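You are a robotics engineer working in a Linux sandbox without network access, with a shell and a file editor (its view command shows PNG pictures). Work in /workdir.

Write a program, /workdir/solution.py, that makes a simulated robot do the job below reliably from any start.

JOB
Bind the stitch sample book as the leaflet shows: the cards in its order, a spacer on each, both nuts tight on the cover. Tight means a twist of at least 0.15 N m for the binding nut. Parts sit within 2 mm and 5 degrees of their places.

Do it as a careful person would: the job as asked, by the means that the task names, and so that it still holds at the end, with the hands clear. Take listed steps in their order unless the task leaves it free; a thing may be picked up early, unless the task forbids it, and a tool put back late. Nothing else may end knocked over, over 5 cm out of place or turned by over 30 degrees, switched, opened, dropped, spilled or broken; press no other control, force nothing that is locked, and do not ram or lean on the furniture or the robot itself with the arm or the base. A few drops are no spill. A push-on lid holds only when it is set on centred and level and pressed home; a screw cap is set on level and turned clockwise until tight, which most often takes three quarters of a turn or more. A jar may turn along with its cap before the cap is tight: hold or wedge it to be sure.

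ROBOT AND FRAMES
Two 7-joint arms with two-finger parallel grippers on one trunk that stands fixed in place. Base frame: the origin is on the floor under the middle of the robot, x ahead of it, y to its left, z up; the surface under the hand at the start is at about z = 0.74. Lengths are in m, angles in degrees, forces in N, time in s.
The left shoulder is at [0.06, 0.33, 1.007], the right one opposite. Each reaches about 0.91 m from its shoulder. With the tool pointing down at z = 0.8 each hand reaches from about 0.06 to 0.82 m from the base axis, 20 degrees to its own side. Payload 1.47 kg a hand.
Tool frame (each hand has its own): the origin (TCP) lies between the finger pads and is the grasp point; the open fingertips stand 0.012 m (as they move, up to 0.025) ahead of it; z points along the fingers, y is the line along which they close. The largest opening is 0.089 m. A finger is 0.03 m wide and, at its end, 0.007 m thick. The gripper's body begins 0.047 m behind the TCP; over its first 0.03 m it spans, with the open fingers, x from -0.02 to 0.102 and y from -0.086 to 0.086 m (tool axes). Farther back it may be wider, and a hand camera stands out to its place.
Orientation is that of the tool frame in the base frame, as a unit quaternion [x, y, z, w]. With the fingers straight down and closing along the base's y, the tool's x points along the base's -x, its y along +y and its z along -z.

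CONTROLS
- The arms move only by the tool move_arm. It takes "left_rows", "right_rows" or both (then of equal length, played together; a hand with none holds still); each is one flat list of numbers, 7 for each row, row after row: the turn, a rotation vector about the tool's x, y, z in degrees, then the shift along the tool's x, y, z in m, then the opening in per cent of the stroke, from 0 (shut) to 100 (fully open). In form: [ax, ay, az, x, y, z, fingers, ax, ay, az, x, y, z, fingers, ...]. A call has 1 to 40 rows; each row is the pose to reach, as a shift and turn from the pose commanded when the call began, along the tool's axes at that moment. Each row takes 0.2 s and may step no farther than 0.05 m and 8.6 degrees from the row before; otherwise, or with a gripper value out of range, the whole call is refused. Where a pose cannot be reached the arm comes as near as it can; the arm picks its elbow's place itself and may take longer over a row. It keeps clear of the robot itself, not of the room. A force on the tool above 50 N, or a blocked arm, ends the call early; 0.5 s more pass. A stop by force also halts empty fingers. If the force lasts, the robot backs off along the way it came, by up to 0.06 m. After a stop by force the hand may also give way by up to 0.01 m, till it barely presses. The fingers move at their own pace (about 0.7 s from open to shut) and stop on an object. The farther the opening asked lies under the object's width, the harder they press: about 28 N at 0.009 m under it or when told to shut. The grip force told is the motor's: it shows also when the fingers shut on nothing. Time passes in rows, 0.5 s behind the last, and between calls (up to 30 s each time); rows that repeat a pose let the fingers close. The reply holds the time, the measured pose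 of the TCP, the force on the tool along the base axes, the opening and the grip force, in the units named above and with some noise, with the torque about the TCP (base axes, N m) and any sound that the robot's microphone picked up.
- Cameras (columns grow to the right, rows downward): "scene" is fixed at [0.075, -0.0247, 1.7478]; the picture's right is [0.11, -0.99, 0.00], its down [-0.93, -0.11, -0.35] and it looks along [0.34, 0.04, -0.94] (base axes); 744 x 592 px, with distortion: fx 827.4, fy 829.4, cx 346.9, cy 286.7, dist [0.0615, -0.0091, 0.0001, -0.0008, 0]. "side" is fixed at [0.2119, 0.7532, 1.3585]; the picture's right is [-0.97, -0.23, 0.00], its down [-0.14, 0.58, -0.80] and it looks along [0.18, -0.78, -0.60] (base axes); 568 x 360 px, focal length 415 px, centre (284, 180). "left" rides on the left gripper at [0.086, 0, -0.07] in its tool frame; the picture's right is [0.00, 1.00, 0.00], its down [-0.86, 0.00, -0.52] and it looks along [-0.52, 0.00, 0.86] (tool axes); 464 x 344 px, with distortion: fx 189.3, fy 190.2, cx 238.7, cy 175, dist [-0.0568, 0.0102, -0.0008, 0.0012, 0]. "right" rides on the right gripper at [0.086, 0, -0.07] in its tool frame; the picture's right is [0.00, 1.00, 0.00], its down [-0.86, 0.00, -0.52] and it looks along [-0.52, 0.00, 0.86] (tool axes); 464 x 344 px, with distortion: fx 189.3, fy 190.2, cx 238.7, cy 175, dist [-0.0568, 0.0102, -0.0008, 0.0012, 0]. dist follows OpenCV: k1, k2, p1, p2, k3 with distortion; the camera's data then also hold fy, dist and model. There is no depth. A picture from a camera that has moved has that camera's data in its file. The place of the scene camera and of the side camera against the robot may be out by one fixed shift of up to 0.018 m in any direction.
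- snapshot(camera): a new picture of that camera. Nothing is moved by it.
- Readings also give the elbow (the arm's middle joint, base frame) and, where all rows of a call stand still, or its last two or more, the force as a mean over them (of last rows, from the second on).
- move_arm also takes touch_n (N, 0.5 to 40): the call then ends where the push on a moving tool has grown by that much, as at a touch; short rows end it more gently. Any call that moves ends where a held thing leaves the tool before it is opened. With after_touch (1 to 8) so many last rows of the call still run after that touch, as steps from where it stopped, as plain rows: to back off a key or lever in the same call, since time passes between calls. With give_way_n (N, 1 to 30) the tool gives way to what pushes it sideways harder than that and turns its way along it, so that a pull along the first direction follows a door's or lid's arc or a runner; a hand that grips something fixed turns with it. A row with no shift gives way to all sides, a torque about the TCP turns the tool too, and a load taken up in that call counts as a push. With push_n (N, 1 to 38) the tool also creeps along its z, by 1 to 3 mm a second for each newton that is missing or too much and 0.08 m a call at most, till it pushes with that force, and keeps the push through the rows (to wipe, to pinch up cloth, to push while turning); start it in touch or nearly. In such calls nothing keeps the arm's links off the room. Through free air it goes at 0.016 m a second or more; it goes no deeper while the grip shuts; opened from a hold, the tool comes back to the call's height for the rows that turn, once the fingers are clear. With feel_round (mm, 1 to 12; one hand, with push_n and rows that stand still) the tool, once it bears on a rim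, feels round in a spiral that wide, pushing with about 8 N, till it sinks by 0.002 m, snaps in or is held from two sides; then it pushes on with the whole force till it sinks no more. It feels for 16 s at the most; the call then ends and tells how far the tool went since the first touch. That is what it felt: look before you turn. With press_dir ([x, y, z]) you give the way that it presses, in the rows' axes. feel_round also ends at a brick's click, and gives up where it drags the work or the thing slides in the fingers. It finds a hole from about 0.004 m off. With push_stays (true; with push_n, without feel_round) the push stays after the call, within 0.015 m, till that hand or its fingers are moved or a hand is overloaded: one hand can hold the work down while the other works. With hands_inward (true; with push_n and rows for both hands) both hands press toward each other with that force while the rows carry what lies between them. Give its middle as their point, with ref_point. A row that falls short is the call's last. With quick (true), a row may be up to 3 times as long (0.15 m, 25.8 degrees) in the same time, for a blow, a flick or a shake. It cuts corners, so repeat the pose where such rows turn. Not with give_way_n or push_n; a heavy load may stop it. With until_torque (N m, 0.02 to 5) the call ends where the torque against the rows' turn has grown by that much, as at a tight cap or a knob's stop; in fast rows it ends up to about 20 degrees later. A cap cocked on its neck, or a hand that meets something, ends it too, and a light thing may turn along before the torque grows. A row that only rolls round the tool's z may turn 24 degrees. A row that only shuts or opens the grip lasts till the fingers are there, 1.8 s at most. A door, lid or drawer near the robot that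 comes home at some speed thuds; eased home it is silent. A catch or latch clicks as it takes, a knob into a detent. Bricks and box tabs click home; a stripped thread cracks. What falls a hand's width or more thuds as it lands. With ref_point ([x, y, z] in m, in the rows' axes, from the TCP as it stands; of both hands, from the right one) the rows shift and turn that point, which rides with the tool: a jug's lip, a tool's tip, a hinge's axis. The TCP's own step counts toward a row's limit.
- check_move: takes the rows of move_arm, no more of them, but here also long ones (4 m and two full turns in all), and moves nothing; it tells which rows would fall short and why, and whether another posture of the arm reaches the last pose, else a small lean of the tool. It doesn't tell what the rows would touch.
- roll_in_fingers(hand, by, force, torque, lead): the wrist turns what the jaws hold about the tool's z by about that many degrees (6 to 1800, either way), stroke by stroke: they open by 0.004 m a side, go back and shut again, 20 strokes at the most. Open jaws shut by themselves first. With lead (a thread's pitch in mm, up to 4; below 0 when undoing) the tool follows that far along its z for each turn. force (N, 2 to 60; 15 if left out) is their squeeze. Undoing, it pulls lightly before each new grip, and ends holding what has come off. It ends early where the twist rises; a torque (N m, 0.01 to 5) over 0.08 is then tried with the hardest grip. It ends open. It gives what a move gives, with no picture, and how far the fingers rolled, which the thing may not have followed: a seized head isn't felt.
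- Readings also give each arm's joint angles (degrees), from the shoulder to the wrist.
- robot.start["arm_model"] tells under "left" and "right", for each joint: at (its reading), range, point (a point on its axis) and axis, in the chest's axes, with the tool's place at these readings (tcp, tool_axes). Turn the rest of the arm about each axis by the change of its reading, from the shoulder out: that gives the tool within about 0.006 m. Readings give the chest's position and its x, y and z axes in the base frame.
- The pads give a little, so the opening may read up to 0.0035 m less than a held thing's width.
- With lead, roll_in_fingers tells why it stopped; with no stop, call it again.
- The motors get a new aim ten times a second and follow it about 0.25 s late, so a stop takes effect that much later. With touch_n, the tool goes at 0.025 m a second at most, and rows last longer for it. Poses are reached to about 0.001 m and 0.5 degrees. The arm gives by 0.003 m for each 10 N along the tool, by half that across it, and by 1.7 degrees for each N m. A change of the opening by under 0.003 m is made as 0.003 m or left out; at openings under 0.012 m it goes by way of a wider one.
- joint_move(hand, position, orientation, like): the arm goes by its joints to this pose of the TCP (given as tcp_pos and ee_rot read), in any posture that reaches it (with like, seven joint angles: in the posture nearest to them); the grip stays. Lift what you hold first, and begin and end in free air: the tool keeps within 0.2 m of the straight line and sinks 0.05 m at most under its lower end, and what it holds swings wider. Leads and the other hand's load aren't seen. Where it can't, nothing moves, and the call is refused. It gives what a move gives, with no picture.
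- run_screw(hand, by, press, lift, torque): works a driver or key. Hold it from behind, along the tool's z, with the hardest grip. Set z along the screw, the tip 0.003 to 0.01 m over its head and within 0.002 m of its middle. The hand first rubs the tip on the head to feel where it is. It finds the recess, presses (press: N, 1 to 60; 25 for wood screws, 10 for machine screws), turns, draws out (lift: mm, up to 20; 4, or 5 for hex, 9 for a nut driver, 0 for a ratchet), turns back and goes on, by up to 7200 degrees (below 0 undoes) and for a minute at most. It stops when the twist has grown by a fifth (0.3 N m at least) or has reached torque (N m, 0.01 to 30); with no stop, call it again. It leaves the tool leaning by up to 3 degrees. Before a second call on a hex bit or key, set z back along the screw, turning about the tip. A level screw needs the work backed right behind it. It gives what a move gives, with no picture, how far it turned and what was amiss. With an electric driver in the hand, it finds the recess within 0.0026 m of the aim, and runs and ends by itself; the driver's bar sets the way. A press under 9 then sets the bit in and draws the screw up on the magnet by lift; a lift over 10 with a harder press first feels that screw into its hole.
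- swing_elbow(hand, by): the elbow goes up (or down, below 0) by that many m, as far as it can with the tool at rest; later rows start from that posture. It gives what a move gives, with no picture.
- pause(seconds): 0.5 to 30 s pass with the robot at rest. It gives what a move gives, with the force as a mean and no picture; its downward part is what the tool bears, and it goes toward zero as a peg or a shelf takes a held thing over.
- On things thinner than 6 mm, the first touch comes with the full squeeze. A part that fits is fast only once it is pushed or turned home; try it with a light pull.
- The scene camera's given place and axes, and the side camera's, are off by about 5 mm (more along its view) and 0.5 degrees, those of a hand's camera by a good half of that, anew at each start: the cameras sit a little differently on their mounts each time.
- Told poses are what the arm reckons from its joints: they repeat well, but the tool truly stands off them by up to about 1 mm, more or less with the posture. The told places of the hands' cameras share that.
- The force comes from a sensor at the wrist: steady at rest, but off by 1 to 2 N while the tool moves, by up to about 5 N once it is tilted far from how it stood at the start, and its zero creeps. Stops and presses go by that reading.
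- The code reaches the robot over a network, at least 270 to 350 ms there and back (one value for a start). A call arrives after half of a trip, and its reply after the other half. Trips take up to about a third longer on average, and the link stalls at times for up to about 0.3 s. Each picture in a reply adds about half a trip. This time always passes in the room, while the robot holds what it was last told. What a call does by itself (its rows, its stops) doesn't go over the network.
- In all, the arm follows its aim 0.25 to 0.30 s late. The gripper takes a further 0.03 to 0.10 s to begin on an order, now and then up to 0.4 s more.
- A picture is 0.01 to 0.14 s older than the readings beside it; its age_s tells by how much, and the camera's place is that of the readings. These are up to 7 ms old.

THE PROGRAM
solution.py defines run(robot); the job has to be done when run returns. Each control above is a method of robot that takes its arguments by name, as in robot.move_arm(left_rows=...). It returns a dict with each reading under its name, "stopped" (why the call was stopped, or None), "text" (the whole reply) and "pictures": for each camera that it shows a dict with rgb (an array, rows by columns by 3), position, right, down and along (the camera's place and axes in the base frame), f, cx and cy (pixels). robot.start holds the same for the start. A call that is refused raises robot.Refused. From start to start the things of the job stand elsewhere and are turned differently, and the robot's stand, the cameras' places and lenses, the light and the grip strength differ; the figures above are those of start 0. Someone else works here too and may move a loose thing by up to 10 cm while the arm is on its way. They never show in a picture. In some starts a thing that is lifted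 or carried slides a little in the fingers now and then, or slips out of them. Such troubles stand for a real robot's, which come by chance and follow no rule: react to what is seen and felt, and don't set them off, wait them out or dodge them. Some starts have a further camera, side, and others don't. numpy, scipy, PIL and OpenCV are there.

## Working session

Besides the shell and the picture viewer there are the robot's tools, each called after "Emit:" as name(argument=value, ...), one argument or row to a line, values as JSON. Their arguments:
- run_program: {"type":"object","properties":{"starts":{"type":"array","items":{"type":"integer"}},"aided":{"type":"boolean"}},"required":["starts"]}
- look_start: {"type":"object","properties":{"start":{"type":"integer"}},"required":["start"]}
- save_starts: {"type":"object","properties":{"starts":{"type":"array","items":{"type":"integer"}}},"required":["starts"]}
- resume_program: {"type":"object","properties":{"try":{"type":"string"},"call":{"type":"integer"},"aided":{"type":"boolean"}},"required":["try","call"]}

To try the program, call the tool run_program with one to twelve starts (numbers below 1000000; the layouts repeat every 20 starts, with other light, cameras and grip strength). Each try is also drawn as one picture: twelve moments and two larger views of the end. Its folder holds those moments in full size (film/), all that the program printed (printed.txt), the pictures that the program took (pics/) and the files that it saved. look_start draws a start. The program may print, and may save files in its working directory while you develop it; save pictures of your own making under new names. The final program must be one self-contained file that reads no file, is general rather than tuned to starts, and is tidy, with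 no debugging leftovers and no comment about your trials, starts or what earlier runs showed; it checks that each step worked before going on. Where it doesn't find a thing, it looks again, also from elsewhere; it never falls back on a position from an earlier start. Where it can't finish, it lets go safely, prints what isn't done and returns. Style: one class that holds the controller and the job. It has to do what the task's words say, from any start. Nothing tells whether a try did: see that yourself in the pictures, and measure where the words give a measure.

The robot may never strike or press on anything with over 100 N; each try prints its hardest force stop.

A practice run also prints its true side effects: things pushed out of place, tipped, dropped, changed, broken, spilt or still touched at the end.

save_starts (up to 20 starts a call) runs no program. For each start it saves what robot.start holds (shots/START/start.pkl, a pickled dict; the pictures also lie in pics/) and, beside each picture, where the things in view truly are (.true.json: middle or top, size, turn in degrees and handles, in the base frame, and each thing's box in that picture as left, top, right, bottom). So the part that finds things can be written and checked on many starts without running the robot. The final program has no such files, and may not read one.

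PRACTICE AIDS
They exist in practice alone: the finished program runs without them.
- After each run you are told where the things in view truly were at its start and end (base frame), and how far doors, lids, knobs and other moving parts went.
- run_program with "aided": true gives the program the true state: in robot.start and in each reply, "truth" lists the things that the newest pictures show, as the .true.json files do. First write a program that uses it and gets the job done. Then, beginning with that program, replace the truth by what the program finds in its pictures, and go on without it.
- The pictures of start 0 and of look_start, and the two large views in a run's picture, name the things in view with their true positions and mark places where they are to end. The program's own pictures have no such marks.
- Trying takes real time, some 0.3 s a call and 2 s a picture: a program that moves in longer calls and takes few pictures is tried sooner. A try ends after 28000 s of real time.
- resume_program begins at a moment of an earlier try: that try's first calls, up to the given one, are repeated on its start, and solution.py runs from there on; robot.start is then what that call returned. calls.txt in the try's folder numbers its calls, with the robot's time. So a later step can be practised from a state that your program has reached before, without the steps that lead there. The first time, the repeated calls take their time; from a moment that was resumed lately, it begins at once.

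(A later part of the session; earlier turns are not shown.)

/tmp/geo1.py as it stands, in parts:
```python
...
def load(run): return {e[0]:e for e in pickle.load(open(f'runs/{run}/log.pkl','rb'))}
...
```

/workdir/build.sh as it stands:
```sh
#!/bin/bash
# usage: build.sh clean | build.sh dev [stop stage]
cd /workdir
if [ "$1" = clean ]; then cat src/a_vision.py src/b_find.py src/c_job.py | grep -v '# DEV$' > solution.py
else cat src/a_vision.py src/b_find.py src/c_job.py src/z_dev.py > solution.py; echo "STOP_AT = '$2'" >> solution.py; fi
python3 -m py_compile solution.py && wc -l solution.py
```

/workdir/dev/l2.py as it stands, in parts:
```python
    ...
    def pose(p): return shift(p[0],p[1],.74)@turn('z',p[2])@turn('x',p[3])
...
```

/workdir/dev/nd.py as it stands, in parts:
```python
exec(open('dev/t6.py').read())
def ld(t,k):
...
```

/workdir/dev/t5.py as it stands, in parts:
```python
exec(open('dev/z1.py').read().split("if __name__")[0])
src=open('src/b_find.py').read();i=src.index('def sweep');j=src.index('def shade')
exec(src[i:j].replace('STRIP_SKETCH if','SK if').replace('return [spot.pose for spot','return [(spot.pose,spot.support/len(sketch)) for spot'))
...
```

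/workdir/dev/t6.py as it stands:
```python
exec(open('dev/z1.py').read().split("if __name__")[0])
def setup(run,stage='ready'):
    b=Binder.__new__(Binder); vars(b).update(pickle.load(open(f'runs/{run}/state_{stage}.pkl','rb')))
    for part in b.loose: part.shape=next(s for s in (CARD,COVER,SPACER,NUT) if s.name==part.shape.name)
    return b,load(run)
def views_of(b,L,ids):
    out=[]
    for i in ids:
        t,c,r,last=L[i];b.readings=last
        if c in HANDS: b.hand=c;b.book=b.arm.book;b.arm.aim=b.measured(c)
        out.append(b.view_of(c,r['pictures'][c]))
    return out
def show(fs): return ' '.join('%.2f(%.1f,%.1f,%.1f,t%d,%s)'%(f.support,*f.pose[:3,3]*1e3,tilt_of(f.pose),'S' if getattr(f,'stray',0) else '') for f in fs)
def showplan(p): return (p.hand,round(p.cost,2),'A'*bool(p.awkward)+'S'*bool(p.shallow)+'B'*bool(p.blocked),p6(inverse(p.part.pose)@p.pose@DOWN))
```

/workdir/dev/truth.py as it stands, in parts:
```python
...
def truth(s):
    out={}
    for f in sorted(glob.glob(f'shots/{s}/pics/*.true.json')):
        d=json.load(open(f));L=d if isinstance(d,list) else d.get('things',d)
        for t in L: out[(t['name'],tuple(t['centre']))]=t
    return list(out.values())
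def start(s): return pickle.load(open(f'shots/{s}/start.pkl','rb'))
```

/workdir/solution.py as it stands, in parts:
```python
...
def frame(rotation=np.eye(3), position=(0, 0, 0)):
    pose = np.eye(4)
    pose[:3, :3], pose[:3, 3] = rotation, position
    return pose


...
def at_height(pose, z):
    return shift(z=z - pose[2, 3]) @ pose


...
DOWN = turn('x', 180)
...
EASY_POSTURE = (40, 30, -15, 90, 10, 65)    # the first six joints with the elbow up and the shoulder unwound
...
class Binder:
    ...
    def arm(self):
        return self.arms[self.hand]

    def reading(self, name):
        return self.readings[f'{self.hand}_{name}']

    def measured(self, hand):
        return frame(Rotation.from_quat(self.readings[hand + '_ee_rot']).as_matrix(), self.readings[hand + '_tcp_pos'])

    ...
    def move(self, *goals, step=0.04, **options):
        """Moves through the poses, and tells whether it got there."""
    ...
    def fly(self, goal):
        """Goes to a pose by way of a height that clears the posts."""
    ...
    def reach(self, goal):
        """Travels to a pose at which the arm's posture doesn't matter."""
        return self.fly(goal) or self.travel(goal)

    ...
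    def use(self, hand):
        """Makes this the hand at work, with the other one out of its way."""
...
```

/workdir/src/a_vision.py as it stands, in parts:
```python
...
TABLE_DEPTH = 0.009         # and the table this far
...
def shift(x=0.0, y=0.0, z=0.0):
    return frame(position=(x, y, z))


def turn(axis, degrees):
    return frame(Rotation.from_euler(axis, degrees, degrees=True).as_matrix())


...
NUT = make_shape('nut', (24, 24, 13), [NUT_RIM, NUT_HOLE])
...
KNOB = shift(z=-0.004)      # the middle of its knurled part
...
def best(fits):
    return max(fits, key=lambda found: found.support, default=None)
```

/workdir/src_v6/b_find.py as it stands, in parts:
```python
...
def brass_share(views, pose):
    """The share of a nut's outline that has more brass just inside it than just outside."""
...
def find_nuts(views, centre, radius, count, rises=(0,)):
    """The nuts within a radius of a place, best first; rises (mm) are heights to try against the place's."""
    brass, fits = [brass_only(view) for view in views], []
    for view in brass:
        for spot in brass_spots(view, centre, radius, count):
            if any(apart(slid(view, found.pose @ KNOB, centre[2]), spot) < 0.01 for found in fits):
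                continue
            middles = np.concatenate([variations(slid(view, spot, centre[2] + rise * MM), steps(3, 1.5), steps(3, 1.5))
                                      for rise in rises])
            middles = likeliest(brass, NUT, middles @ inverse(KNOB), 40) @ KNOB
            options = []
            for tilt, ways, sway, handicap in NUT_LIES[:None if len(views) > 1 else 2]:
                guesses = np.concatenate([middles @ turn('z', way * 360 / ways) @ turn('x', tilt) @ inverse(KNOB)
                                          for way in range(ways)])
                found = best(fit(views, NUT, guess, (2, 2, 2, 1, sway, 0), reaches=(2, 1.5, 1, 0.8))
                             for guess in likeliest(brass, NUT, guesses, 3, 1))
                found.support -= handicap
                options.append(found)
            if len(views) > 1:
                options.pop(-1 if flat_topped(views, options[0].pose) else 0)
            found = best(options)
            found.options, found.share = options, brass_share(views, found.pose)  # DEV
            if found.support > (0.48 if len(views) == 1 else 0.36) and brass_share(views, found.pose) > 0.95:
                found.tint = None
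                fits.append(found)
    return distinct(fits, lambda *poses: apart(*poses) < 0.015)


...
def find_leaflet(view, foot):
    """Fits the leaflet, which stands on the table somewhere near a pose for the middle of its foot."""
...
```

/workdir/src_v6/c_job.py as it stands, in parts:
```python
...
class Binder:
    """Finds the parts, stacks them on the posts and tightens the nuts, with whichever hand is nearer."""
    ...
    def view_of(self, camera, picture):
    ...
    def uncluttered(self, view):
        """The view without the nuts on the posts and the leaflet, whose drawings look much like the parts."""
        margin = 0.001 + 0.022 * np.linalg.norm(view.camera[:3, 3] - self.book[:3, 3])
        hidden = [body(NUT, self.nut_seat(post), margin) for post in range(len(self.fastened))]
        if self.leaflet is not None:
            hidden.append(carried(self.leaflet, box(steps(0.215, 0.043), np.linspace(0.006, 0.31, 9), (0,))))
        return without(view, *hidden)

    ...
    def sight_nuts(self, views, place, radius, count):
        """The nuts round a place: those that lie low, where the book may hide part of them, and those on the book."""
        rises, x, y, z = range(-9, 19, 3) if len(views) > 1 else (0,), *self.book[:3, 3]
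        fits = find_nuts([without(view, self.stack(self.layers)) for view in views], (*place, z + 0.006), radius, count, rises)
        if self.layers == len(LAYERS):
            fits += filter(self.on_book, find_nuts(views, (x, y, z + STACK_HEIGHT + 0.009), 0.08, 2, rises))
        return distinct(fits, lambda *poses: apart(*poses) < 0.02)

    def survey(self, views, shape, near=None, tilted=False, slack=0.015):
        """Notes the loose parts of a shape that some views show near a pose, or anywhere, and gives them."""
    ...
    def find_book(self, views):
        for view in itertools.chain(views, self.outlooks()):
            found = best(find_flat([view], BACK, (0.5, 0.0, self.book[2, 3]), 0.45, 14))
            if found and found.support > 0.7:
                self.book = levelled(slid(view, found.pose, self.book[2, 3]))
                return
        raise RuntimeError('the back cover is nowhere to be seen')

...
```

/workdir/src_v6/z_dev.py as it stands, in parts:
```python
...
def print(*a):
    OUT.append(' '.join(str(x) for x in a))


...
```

View /workdir/v/a.png

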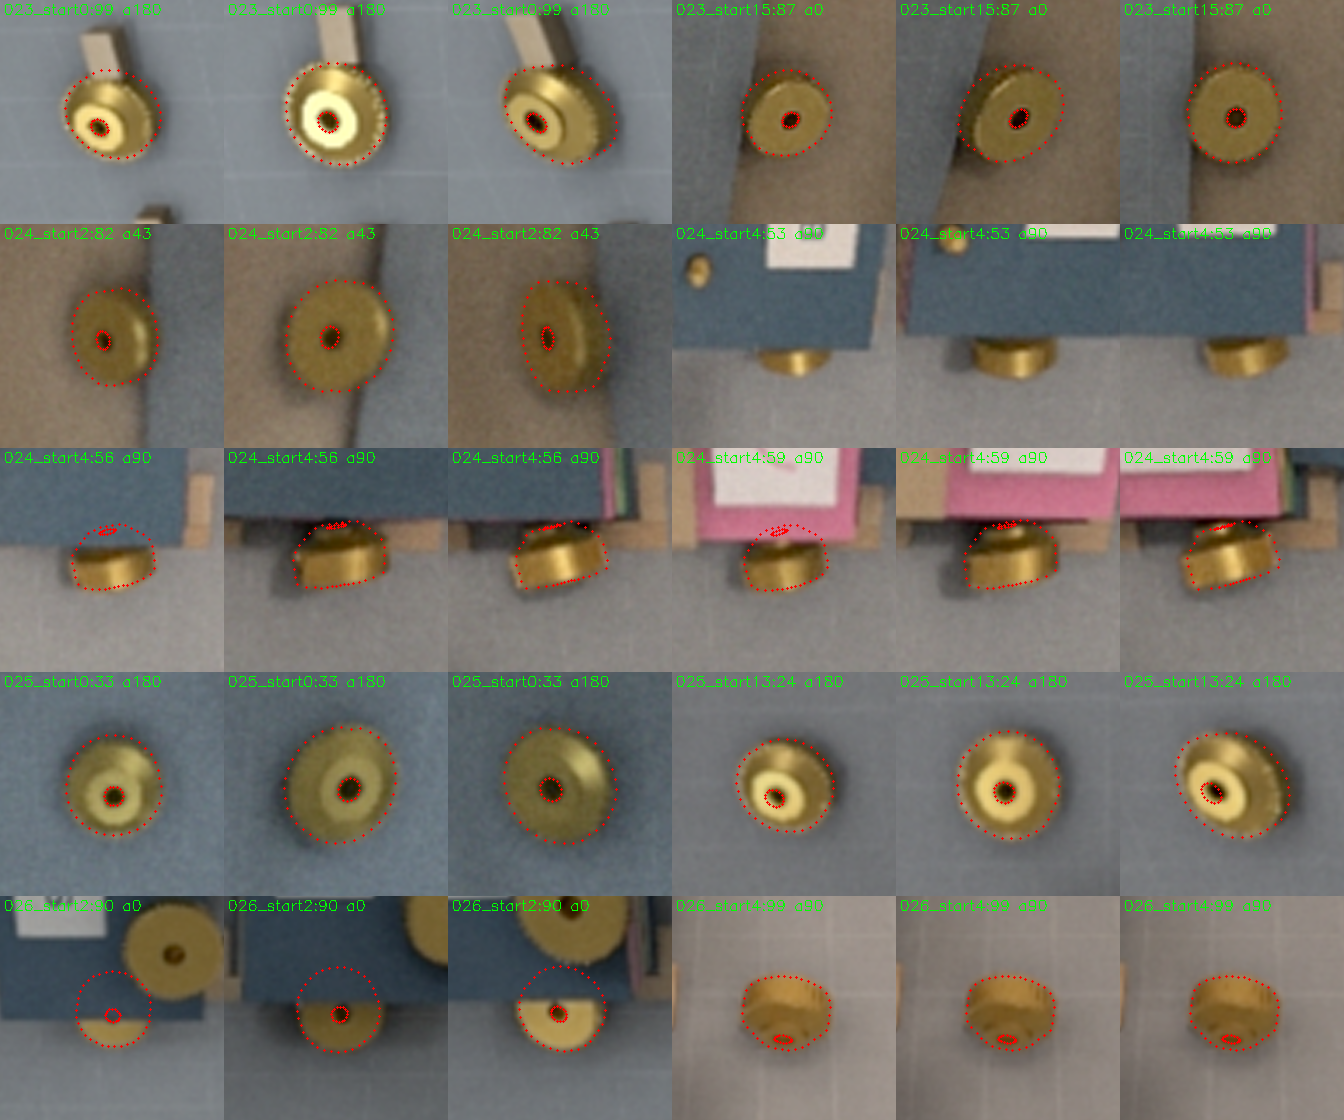

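```bash
cd /workdir && cat > dev/ne.py <<'E'
# print all candidates: ne.py run pic kind
exec(open('dev/t6.py').read())
src=open('src/b_find.py').read().replace("            if found.support > (0.48","            print(p6(spot)[:2],[(round(o.support,2),round(float(brass_share(views,o.pose)),2),round(np.degrees(np.arccos(o.pose[2,2])))) for o in options],p6(found.pose@KNOB)[:3])\n            if found.support > (0.48")
exec(src)
for a in sys.argv[2:]:
    run,pic=a.split(':');pic=int(pic);kind=int(sys.argv[1]);b,L=setup(run,'stacked');vs=views_of(b,L,range(pic-kind+1,pic+1));b.fastened=[];b.loose=[]
    near=vs[0].tool@shift(.036) if kind==3 else None
    print(a,L[pic][1]);b.sight_nuts([b.uncluttered(v) for v in vs],(.5,0) if near is None else near[:2,3],.5 if near is None else .13,8 if near is None else 4)
E
python3 dev/ne.py 3 024_start4:53; sed -i 's/NUT_LIES\[:None if len(views) > 1 else 2\]/NUT_LIES[:None if len(views) > 1 else -1]/' src/b_find.py; python3 dev/ne.py 1 026_start13:{72..83} 026_start12:{88..99}
```

```text
024_start4:53 left
[462.5   -1.66] [(0.28, 1.0, 0), (0.26, 1.0, 42), (0.26, 0.98, 90)] [464.88  -8.85 761.43]
[464.    -1.66] [(0.28, 1.0, 0), (0.23, 1.0, 42), (0.25, 0.99, 90)] [464.89  -8.84 761.47]
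[468.58 -10.66] [(0.08, 0.32, 42), (0.11, 0.33, 90), (0.04, 0.29, 180)] [469.45  -3.23 783.58]
[476.08 -12.16] [(0.14, 0.45, 42), (0.15, 0.35, 90), (0.09, 0.25, 180)] [471.92  -5.06 786.81]
[461.08 -10.66] [(0.09, 0.31, 42), (0.08, 0.33, 90), (0.04, 0.32, 180)] [465.76  -2.53 782.86]
026_start13:72 scene
[507.5 -46.5] [(0.42, 0.69, 0), (0.39, 1.0, 42), (0.65, 1.0, 90)] [507.12 -45.14 755.22]
[482.04  25.69] [(0.94, 1.0, 0), (0.39, 1.0, 42), (0.55, 0.87, 90)] [482.85  25.96 790.78]
026_start13:73 right
[518. -60.] [(0.35, 0.7, 0), (0.38, 1.0, 42), (0.52, 1.0, 90)] [519.29 -60.49 755.14]
[494.04  10.69] [(0.73, 1.0, 0), (0.52, 1.0, 42), (0.57, 0.81, 90)] [493.7   11.31 791.3 ]
026_start13:74 left
026_start13:75 scene
[507.5 -46.5] [(0.31, 0.68, 0), (0.41, 1.0, 42), (0.65, 1.0, 90)] [507.36 -45.26 754.82]
[483.54  25.69] [(0.96, 1.0, 0), (0.58, 1.0, 42), (0.57, 0.9, 90)] [482.85  25.98 790.78]
026_start13:76 left
[516.5 -58.5] [(0.23, 0.62, 0), (0.24, 0.59, 42), (0.72, 1.0, 90)] [517.83 -59.24 755.91]
[492.78  10.9 ] [(0.4, 1.0, 0), (0.41, 1.0, 42), (0.47, 0.74, 90)] [494.81  12.14 792.29]
026_start13:77 left
[536.    1.5] [(0.5, 1.0, 0), (0.33, 0.84, 42), (0.33, 0.98, 90)] [532.72   2.25 756.15]
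[494.28  10.9 ] [(0.77, 1.0, 0), (0.42, 0.81, 42), (0.43, 0.98, 90)] [492.7   11.59 791.43]
026_start13:78 left
026_start13:79 left
026_start13:80 right
[515.  -61.5] [(0.29, 0.61, 0), (0.34, 0.68, 42), (0.88, 1.0, 90)] [518.1  -62.89 754.73]
[492.54   9.19] [(0.77, 1.0, 0), (0.65, 1.0, 42), (0.5, 1.0, 90)] [491.48  10.01 791.95]
026_start13:81 right
[536.   -1.5] [(0.58, 1.0, 0), (0.54, 0.93, 42), (0.3, 1.0, 90)] [534.1   -0.77 754.89]
[521. -63.] [(0.54, 0.98, 0), (0.46, 1.0, 42), (0.54, 1.0, 90)] [520.   -61.69 754.79]
[495.54   9.19] [(0.6, 1.0, 0), (0.35, 0.87, 42), (0.41, 1.0, 90)] [494.93   9.47 789.91]
026_start13:82 right
[518. -60.] [(0.47, 1.0, 0), (0.52, 1.0, 42), (0.44, 0.99, 90)] [520.82 -58.82 754.74]
026_start13:83 right
026_start12:88 scene
[ 620.  -118.5] [(0.21, 0.71, 0), (0.31, 0.91, 42), (0.48, 1.0, 90)] [ 618.41 -119.67  755.79]
[621.5 123. ] [(0.32, 0.58, 0), (0.24, 0.61, 42), (0.55, 1.0, 90)] [621.01 122.77 755.88]
026_start12:89 left
[620. 132.] [(0.36, 0.65, 0), (0.33, 0.99, 42), (0.41, 1.0, 90)] [617.65 131.72 755.71]
026_start12:90 right
[ 615.5 -106.5] [(0.24, 0.54, 0), (0.37, 0.59, 42), (0.75, 1.0, 90)] [ 615.84 -108.58  755.75]
026_start12:91 scene
[ 620.  -118.5] [(0.23, 0.64, 0), (0.37, 0.9, 42), (0.52, 1.0, 90)] [ 618.23 -119.74  755.8 ]
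[621.5 123. ] [(0.39, 0.58, 0), (0.28, 0.62, 42), (0.5, 1.0, 90)] [621.22 123.06 755.8 ]
026_start12:92 right
[ 614.  -109.5] [(0.48, 1.0, 0), (0.43, 1.0, 42), (0.62, 1.0, 90)] [ 614.57 -108.81  756.12]
[617. 132.] [(0.19, 0.61, 0), (0.32, 0.64, 42), (0.63, 1.0, 90)] [616.04 131.62 756.07]
026_start12:93 right
[ 618.5 -108. ] [(0.52, 0.74, 0), (0.59, 0.95, 42), (0.56, 1.0, 90)] [ 618.82 -110.89  754.83]
026_start12:94 right
026_start12:95 right
026_start12:96 left
[ 615.5 -108. ] [(0.29, 0.65, 0), (0.36, 1.0, 42), (0.52, 1.0, 90)] [ 615.9  -108.8   755.96]
[618.5 132. ] [(0.32, 0.57, 0), (0.36, 0.65, 42), (0.64, 1.0, 90)] [616.26 132.36 756.11]
026_start12:97 left
[621.5 133.5] [(0.46, 0.95, 0), (0.56, 1.0, 42), (0.6, 1.0, 90)] [622.   133.11 756.63]
026_start12:98 left
[618.5 136.5] [(0.0, 0.47, 0), (0.21, 0.75, 42), (0.4, 0.81, 90)] [621.78 132.18 757.01]
[618.5 138. ] [(0.0, 0.17, 0), (-0.03, 0.16, 42), (0.35, 0.93, 90)] [622.61 136.24 757.26]
026_start12:99 left
```

```bash
cd /workdir && sed -i 's/(0.48 if len(views) == 1 else 0.36)/(0.45 if len(views) == 1 else 0.25)/' src/b_find.py && (python3 dev/nb.py new2 3 0 2 & python3 dev/nb.py new2 3 1 2; wait) 2>&1 | tail -4; python3 dev/nc.py new new2 3 | head -40; (python3 dev/nb.py old 1 0 2 src_v6 & python3 dev/nb.py old 1 1 2 src_v6; wait;python3 dev/nb.py new2 1 0 2 & python3 dev/nb.py new2 1 1 2; wait) 2>&1 | tail -4; python3 dev/nc.py old new2 1 | paste - - - | cut -c1-260 | head -70; cat dev/n1.py | head -30
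```

```text
294 294 time 1.169718705877966 1.0319361337999098
('024_start4', 53) 
     [] 
     ['0.28/1.00(465,-9,761 a0 h77)[0.28 0.26 0.26]']
294 mean [0. 0. 0. 0.] sd [0. 0. 0. 0.] max [0. 0. 0. 0.]
up 192 
 [[0.37 0.59 0.68 0.74 0.81]
 [0.37 0.59 0.68 0.74 0.81]
 [0.98 1.   1.   1.   1.  ]
 [0.98 1.   1.   1.   1.  ]]
tilt 44 
 [[0.4  0.42 0.48 0.53 0.69]
 [0.4  0.42 0.48 0.53 0.69]
 [1.   1.   1.   1.   1.  ]
 [1.   1.   1.   1.   1.  ]]
down 58 
 [[0.41 0.48 0.56 0.63 0.72]
 [0.41 0.48 0.56 0.63 0.72]
 [1.   1.   1.   1.   1.  ]
 [1.   1.   1.   1.   1.  ]]
55 55 time 0.4586969809098677 0.4656203356656161	('025_start2', 9) 	     ['0.98/1.00(404,-247,756 a0 h-122)[0.98 0.68]'] 
     ['1.00/1.00(404,-246,756 a0 h17)[1.   0.3  0.58]', '0.65/1.00(673,129,755 a42 h2)[0.52 0.65 0.55]']	('025_start2', 10) 	     ['0.94/1.00(397,-257,755 a0 h-176)[0.94 0.53]', '0.60/0.96(618,-439,756 a42 h-1)[0.32 0.6 ]'] 
     ['0.94/1.00(398,-257,756 a0 h-178)[0.94 0.47 0.59]']	('026_start12', 88) 	     [] 
     ['0.55/1.00(621,123,756 a90 h180)[0.32 0.24 0.55]', '0.48/1.00(618,-120,756 a90 h-89)[0.21 0.31 0.48]']	('026_start12', 90) 	     [] 
     ['0.75/1.00(616,-109,756 a90 h-93)[0.24 0.37 0.75]']	('026_start12', 91) 	     [] 
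     ['0.52/1.00(618,-120,756 a90 h-89)[0.23 0.37 0.52]', '0.50/1.00(621,123,756 a90 h-179)[0.39 0.28 0.5 ]']	('026_start12', 92) 	     [] 
     ['0.63/1.00(616,132,756 a90 h-179)[0.19 0.32 0.63]', '0.62/1.00(615,-109,756 a90 h-75)[0.48 0.43 0.62]']	('026_start12', 96) 	     [] 
     ['0.64/1.00(616,132,756 a90 h-176)[0.32 0.36 0.64]', '0.52/1.00(616,-109,756 a90 h-76)[0.29 0.36 0.52]']	('026_start12', 97) 	     [] 
     ['0.60/1.00(622,133,757 a90 h-28)[0.46 0.56 0.6 ]']	('026_start12', 103) 	     ['0.87/1.00(621,-132,756 a0 h109)[0.87 0.71]'] 
     ['0.86/1.00(621,-132,756 a0 h156)[0.86 0.69 0.59]', '0.50/1.00(621,123,756 a90 h-179)[0.33 0.31 0.5 ]']	('026_start12', 109) 	     [] 
     ['0.52/1.00(621,123,756 a90 h179)[0.37 0.31 0.52]']	('026_start12', 111) 	     [] 
     ['0.60/0.98(618,131,756 a90 h162)[0.38 0.32 0.6 ]']	('026_start12', 112) 	     [] 
     ['0.50/1.00(621,123,756 a90 h-180)[0.37 0.31 0.5 ]']	('026_start12', 113) 	     [] 
     ['0.72/1.00(616,132,756 a90 h-177)[0.33 0.29 0.72]']	('026_start12', 114) 	     [] 
     ['0.62/1.00(622,133,757 a90 h-27)[0.42 0.52 0.62]']	('026_start12', 117) 	     [] 
     ['0.63/1.00(616,132,756 a90 h-179)[0.23 0.24 0.63]']	('026_start13', 72) 	     [] 
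     ['0.61/1.00(507,-45,755 a90 h1)[0.41 0.36 0.61]']	('026_start13', 73) 	     [] 
     ['0.52/1.00(519,-60,755 a90 h18)[0.35 0.38 0.52]']	('026_start13', 75) 	     [] 
     ['0.61/1.00(507,-45,756 a90 h0)[0.36 0.26 0.61]']	('026_start13', 76) 	     [] 
     ['0.72/1.00(518,-59,756 a90 h-9)[0.23 0.24 0.72]']	('026_start13', 80) 	     [] 
     ['0.88/1.00(518,-63,755 a90 h2)[0.29 0.34 0.88]']	('026_start13', 81) 	     [] 
     ['0.54/1.00(520,-62,755 a90 h4)[0.54 0.46 0.54]']	('026_start13', 82) 	     [] 
     ['0.52/1.00(521,-59,755 a42 h-67)[0.47 0.52 0.44]']	('026_start6', 85) 	     ['0.96/1.00(548,-214,790 a0 h-46)[0.96 0.69]'] 
     ['0.97/1.00(567,-221,754 a0 h39)[0.97 0.68 0.64]']	11 mean [ 0.04  0.1  -0.01  0.24] sd [0.23 0.28 0.34 0.36] max [0.37 0.79 0.69 0.91]	up 8 
 [[0.55 0.55 0.73 0.87 0.99]	 [0.52 0.53 0.73 0.84 1.  ]	 [1.   1.   1.   1.   1.  ]
 [1.   1.   1.   1.   1.  ]]	tilt 3 	 [[0.61 0.61 0.61 0.62 0.62]
 [0.68 0.69 0.7  0.71 0.72]	 [1.   1.   1.   1.   1.  ]	 [1.   1.   1.   1.   1.  ]]
exec(open('dev/geo.py').read())
import glob
def quality(rgb):
    g=np.asarray(rgb,np.float32).mean(2)
    hp=g-cv2.GaussianBlur(g,(0,0),1.5)
    noise=np.median(np.abs(hp))*1.48
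    a=cv2.GaussianBlur(g,(0,0),.7);b=cv2.GaussianBlur(g,(0,0),2.5)
    ga=np.hypot(*np.gradient(a));gb=np.hypot(*np.gradient(b))
    m=(gb>np.percentile(gb,98))&(ga>=cv2.dilate(ga,np.ones((3,3)))*.9)
    r=np.median(ga[m]/gb[m]); s=np.sqrt(max((6.25+.33-r*r*(.49+.33))/(r*r-1),0))
    return noise,s,np.median(g)
if __name__=='__main__':
  rows=[]
  for d in sorted(glob.glob('shots/*'),key=lambda x:int(x.split('/')[1])):
    r=start(int(d.split('/')[1]))
    for c in ('left','right'): rows.append((int(d.split('/')[1]),c[0],*quality(r['pictures'][c]['rgb'])))
  a=np.array([x[2:] for x in rows]);print(len(a));print(np.percentile(a,[0,10,50,90,97,100],axis=0).T)
  print([(s,c,round(n,1),round(b,2),round(m)) for s,c,n,b,m in sorted(rows,key=lambda x:-x[2]*x[3]**1.5/x[4])[:14]])
```

```bash
cd /workdir && cat dev/truth.py | head -20; ls shots | wc -l; cat > dev/nf.py <<'E'
exec(open('dev/t6.py').read())
if len(sys.argv)>2: exec(open(sys.argv[2]+'/a_vision.py').read()+open(sys.argv[2]+'/b_find.py').read())
import json
tot=dict(hit=0,false=0,n=0,stray=0)
for d in sorted(glob.glob('shots/*'),key=lambda x:int(x.split('/')[1]))[int(sys.argv[1])::2]:
    s=int(d.split('/')[1]);r=start(s);b=Binder(SimpleNamespace(start=r))
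    vs=[b.view_of(c,r['pictures'][c]) for c in ('scene','left','right')]
    b.outlooks=lambda:iter(())
    try: b.find_book(vs)
    except RuntimeError: print(s,'nobook');continue
    foot=shift(*b.book[:3,3]+(0.14,0,-TABLE_DEPTH))@turn('z',-90)
    b.leaflet=best(find_leaflet(v,foot) for v in vs[:1]).pose
    T=[t for f in glob.glob(d+'/pics/*.true.json') for t in (lambda j:j['things'] if isinstance(j,dict) and 'things' in j else j)(json.load(open(f)))]
    nuts=np.array([t.get('middle',t.get('top')) for t in T if 'nut' in t['name']])
    for c,v in zip('slr',vs):
        for f in b.survey([v],NUT):
            ok=np.linalg.norm(nuts[:,:2]-f.pose[:2,3],axis=1).min()<.03
            tot['hit' if ok else 'false']+=1;tot['stray']+=f.stray and ok
            if not ok: print(s,c,show([f]))
    tot['n']+=1
print(tot)
E
python3 dev/nf.py 0 & python3 dev/nf.py 1; wait; echo OLD; python3 dev/nf.py 0 src_v6 & python3 dev/nf.py 1 src_v6; wait
```

```text
import json,glob,pickle,numpy as np
def truth(s):
    out={}
    for f in sorted(glob.glob(f'shots/{s}/pics/*.true.json')):
        d=json.load(open(f));L=d if isinstance(d,list) else d.get('things',d)
        for t in L: out[(t['name'],tuple(t['centre']))]=t
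    return list(out.values())
def start(s): return pickle.load(open(f'shots/{s}/start.pkl','rb'))
20
survey nut 1 ((0.76 [352.0 -131.9 758.6 | -0.01 -0.03 0.00] 0))
survey nut 1 ((0.9 [543.6 -192.9 759.1 | -0.01 -0.01 0.00] 0) (0.86 [628.5 83.0 758.6 | -0.01 0.01 0.00] 0))
OLD
survey nut 1 ((0.9 [543.6 -193.1 758.9 | 0.01 -0.02 0.00] 0) (0.83 [628.5 83.0 758.6 | -0.01 0.01 0.00] 0))
survey nut 1 ((0.78 [352.0 -132.0 758.6 | -0.01 -0.04 0.00] 0))Traceback (most recent call last):
  File "/workdir/dev/nf.py", line 17, in <module>
    ok=np.linalg.norm(nuts[:,:2]-f.pose[:2,3],axis=1).min()<.03
                      ~~~~^^^^^^
IndexError: too many indices for array: array is 1-dimensional, but 2 were indexed
Traceback (most recent call last):
  File "/workdir/dev/nf.py", line 17, in <module>
    ok=np.linalg.norm(nuts[:,:2]-f.pose[:2,3],axis=1).min()<.03
                      ~~~~^^^^^^
IndexError: too many indices for array: array is 1-dimensional, but 2 were indexed
Traceback (most recent call last):
  File "/workdir/dev/nf.py", line 17, in <module>
    ok=np.linalg.norm(nuts[:,:2]-f.pose[:2,3],axis=1).min()<.03
                      ~~~~^^^^^^
IndexError: too many indices for array: array is 1-dimensional, but 2 were indexed
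Traceback (most recent call last):
  File "/workdir/dev/nf.py", line 17, in <module>
    ok=np.linalg.norm(nuts[:,:2]-f.pose[:2,3],axis=1).min()<.03
                      ~~~~^^^^^^
IndexError: too many indices for array: array is 1-dimensional, but 2 were indexed
```

```bash
cd /workdir && python3 - <<'E'
s=open('dev/nf.py').read()
i=s.index("    T=[t for");j=s.index("    for c,v in zip")
s=s[:i]+"    nuts=np.array([t['centre'] for t in truth(s) if 'nut' in t['name']])\n"+s[j:]
s=s.replace("import json","import json\nnote=lambda *a:None")
open('dev/nf.py','w').write(s)
E
python3 dev/nf.py 0 & python3 dev/nf.py 1; wait; echo OLD; python3 dev/nf.py 0 src_v6 & python3 dev/nf.py 1 src_v6; wait
```

```text
2 nobook
{'hit': 42, 'false': 0, 'n': 9, 'stray': np.int64(11)}
11 nobook
{'hit': 43, 'false': 0, 'n': 9, 'stray': np.int64(10)}
OLD
2 nobook
16 r 0.55(569.4,-440.0,758.5,t42,S)
{'hit': 42, 'false': 1, 'n': 9, 'stray': np.int64(8)}
7 s 0.61(622.7,-391.2,758.6,t42,S)
7 r 0.58(628.7,-387.6,759.5,t41,S)
11 nobook
15 s 0.69(520.8,-380.1,758.3,t42,S)
{'hit': 44, 'false': 3, 'n': 9, 'stray': np.int64(9)}
```

```bash
cd /workdir && cat > exp/k1.py <<'E'

class K(Binder):
    def say(self, tag):
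        print('EXP', tag, self.reading('joint angles'), self.reading('elbow'), self.reading('tcp_pos'), (self.readings['stopped'] or '')[:30])

    def stuck(self):
        goal = shift(0.411, -0.21, 0.85) @ DOWN @ turn('y', 60)
        middle = [0.5, -0.12, 0.94]
        self.fly(frame(goal[:3, :3], middle))
        self.readings = self.robot.joint_move(hand='right', position=middle, orientation=Rotation.from_matrix(goal[:3, :3]).as_quat().tolist(),
                                              like=[122.1, 26.7, -74.8, 152.1, 53.5, -27.7, 0.4])
        self.arm.aim = self.measured('right')
        self.say('jm')
        self.fly(goal)
        self.move(at_height(goal, 0.80))
        self.say('low')
        print('EXP', self.move(self.arm.aim @ shift(z=-0.12), step=0.015))
        self.say('back')
        print('EXP fly', self.fly(frame(self.arm.aim[:3, :3], middle)))
        self.say('flown')

    def bind(self):
        self.use('right')
        self.stuck()
        self.readings = self.robot.swing_elbow(hand='right', by=0.3)
        self.say('swung')
        print('EXP', self.readings['text'][-300:].replace('\n', '|')[-150:])
        print('EXP fly', self.fly(frame(self.arm.aim[:3, :3], [0.5, -0.12, 0.94])))
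        self.say('flown')
        self.stuck()
        goal = turn('z', 90) @ DOWN
        try:
            self.readings = self.robot.joint_move(hand='right', position=[0.5, -0.12, 0.94], orientation=Rotation.from_matrix(goal[:3, :3]).as_quat().tolist(),
                                              like=[*EASY_POSTURE, -65])
        except self.robot.Refused as e:
            print('EXP refused', e)
        self.arm.aim = self.measured('right')
        self.say('direct')
        for y in (-0.25, -0.1, 0.05):
            for x in (0.36, 0.6):
                self.reach(shift(x, y, 0.85) @ turn('z', 90) @ DOWN)
                print('EXP', self.fly(shift(x, y, 0.85) @ turn('z', 90) @ DOWN @ turn('y', 60)))
                self.say('side')
                print('EXP', self.move(self.arm.aim @ shift(z=-0.1), step=0.03))
                self.say('back')

make = K
E
./build.sh dev ''; cat exp/k1.py >> solution.py
```

```text
1961 solution.py
```

Emit:
run_program(
  starts=[4],
)

```text
start 4: the program ran to its end; ended at 101 s after 37 calls; force stops 0; side effects: none; picture: runs/027_start4/film.png
truly, at the start (base frame, m): sample card middle [0.298, -0.375, 0.758], turned -90.0 degrees; spacer strip middle [0.33, 0.02, 0.756], turned 0.0 degrees; sample card middle [0.498, 0.195, 0.758], turned -90.0 degrees; spacer strip middle [0.33, -0.035, 0.756], turned 0.0 degrees; sample card middle [0.498, -0.375, 0.758], turned -90.0 degrees; spacer strip middle [0.33, -0.09, 0.756], turned 0.0 degrees; sample card middle [0.298, 0.195, 0.758], turned -90.0 degrees; spacer strip middle [0.33, -0.145, 0.756], turned 0.0 degrees; sample card middle [0.398, 0.195, 0.758], turned -90.0 degrees; spacer strip middle [0.33, -0.2, 0.756], turned 0.0 degrees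; front cover middle [0.398, -0.375, 0.756], turned -90.0 degrees; binding nut middle [0.566, 0.14, 0.747], turned -35.0 degrees; binding nut middle [0.33, -0.27, 0.752], turned 144.0 degrees; book parts board middle [0.398, -0.09, 0.747], turned -90.0 degrees; back cover middle [0.473, -0.09, 0.768], turned -90.0 degrees; sample book leaflet middle [0.716, -0.14, 0.873], turned -80.0 degrees
truly, at the end (base frame, m): sample card middle [0.298, -0.375, 0.758], turned -90.0 degrees; spacer strip middle [0.33, 0.02, 0.756], turned 0.0 degrees; sample card middle [0.498, 0.195, 0.758], turned -90.0 degrees; spacer strip middle [0.33, -0.035, 0.756], turned 0.0 degrees; sample card middle [0.498, -0.375, 0.758], turned -90.0 degrees; spacer strip middle [0.33, -0.09, 0.756], turned 0.0 degrees; sample card middle [0.298, 0.195, 0.758], turned -90.0 degrees; spacer strip middle [0.33, -0.145, 0.756], turned 0.0 degrees; sample card middle [0.398, 0.195, 0.758], turned -90.0 degrees; spacer strip middle [0.33, -0.2, 0.756], turned 0.0 degrees; front cover middle [0.398, -0.375, 0.756], turned -90.0 degrees; binding nut middle [0.566, 0.14, 0.747], turned -35.0 degrees; binding nut middle [0.33, -0.27, 0.752], turned 144.0 degrees; teal stitched napkin middle [0.586, 0.502, 0.741], its own corners [[0.718, 0.38, 0.741], [0.709, 0.624, 0.742], [0.463, 0.618, 0.741], [0.471, 0.374, 0.743]], 100% lying open; book parts board middle [0.398, -0.09, 0.747], turned -90.0 degrees; back cover middle [0.473, -0.09, 0.768], turned -90.0 degrees
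146.6, -67.5, -45.4, 129.3] [-0.0141, -0.0481, 1.0661] [0.5003, -0.1202, 0.9399] 
EXP swung [127.8, 36.1, -84.8, 155.7, 32.8, -21.5, 22.6] [-0.007, -0.1592, 1.2411] [0.5001, -0.1199, 0.9394] 
EXP  reach, approached as far as the arm can: row 1|chest position: [-0.0002, 0.0, 1.0069]|chest axes: [[1.0, 0.0, 0.0], [0.0, 1.0, 0.0], [0.0, 0.0, 1.0]]
EXP fly True
EXP flown [127.8, 36.2, -84.8, 155.7, 32.7, -21.4, 22.8] [-0.007, -0.1582, 1.2408] [0.5003, -0.1201, 0.9396] 
EXP jm [121.8, 25.9, -74.6, 152.3, 53.1, -28.2, 0.2] [0.0292, -0.1839, 1.2639] [0.4999, -0.1199, 0.9396] 
EXP low [90.6, 49.1, -39.5, 172.0, 29.1, -63.3, 49.2] [0.091, -0.082, 1.1679] [0.4107, -0.2098, 0.8006] 
EXP False
EXP back [154.2, 117.6, -87.6, 181.1, -62.6, -62.8, 153.5] [-0.1499, -0.17, 0.8693] [0.3371, -0.2081, 0.8442] 
EXP fly True
EXP flown [114.6, 81.7, -107.5, 146.5, -67.7, -45.2, 129.9] [-0.0141, -0.048, 1.0651] [0.5, -0.1198, 0.9397] 
EXP direct [31.2, 4.9, -5.8, 115.6, 0.6, 59.5, -65.1] [0.1289, -0.2948, 1.294] [0.4999, -0.12, 0.9404] 
EXP True
EXP side [38.1, 1.4, -58.8, 151.7, 59.4, 73.2, -153.7] [0.1149, -0.344, 1.2991] [0.3605, -0.2497, 0.8493] 
EXP True
EXP back [29.5, -1.9, -65.1, 142.7, 44.0, 84.2, -148.9] [0.0941, -0.3649, 1.301] [0.3599, -0.3368, 0.8995] 
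EXP True
EXP side [9.1, 37.5, -26.5, 101.6, 71.8, 86.9, -140.7] [0.2769, -0.3191, 1.2112] [0.5998, -0.2501, 0.8496] 
EXP True
EXP back [1.2, 37.6, -30.4, 93.6, 66.4, 97.8, -138.8] [0.275, -0.3519, 1.2109] [0.6, -0.3373, 0.8996] 
EXP True
EXP side [54.0, -2.7, -43.4, 155.4, 83.8, 57.1, -148.7] [0.103, -0.3319, 1.301] [0.3603, -0.1001, 0.8507] 
EXP True
EXP back [43.1, -19.9, -51.1, 157.0, 54.9, 58.7, -134.7] [0.0382, -0.4068, 1.294] [0.3601, -0.1871, 0.9002] 
EXP True
EXP side [19.8, 34.1, -17.9, 105.6, 79.5, 72.3, -135.2] [0.2591, -0.276, 1.221] [0.5996, -0.1003, 0.85] 
EXP True
EXP back [14.2, 29.5, -23.7, 104.9, 72.2, 82.0, -133.5] [0.2459, -0.305, 1.238] [0.6004, -0.1866, 0.9002] 
EXP True
EXP side [41.6, 7.7, -4.4, 143.1, 107.6, 46.8, -147.3] [0.131, -0.2721, 1.29] [0.3598, 0.05, 0.8505] 
EXP True
EXP back [39.9, -8.9, -16.1, 152.8, 88.1, 50.5, -137.5] [0.0729, -0.3381, 1.304] [0.3601, -0.0362, 0.9003] 
EXP True
EXP side [15.8, 38.3, 7.3, 97.9, 78.1, 51.4, -126.9] [0.272, -0.2629, 1.205] [0.6008, 0.0498, 0.8498] 
EXP True
EXP back [8.6, 28.6, 4.1, 104.7, 72.6, 60.4, -125.5] [0.2441, -0.298, 1.2391] [0.5998, -0.0369, 0.8996] 
The book is bound and both nuts are tight.
wall 75.77418661117554 epoch 1798185254.2775433
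```

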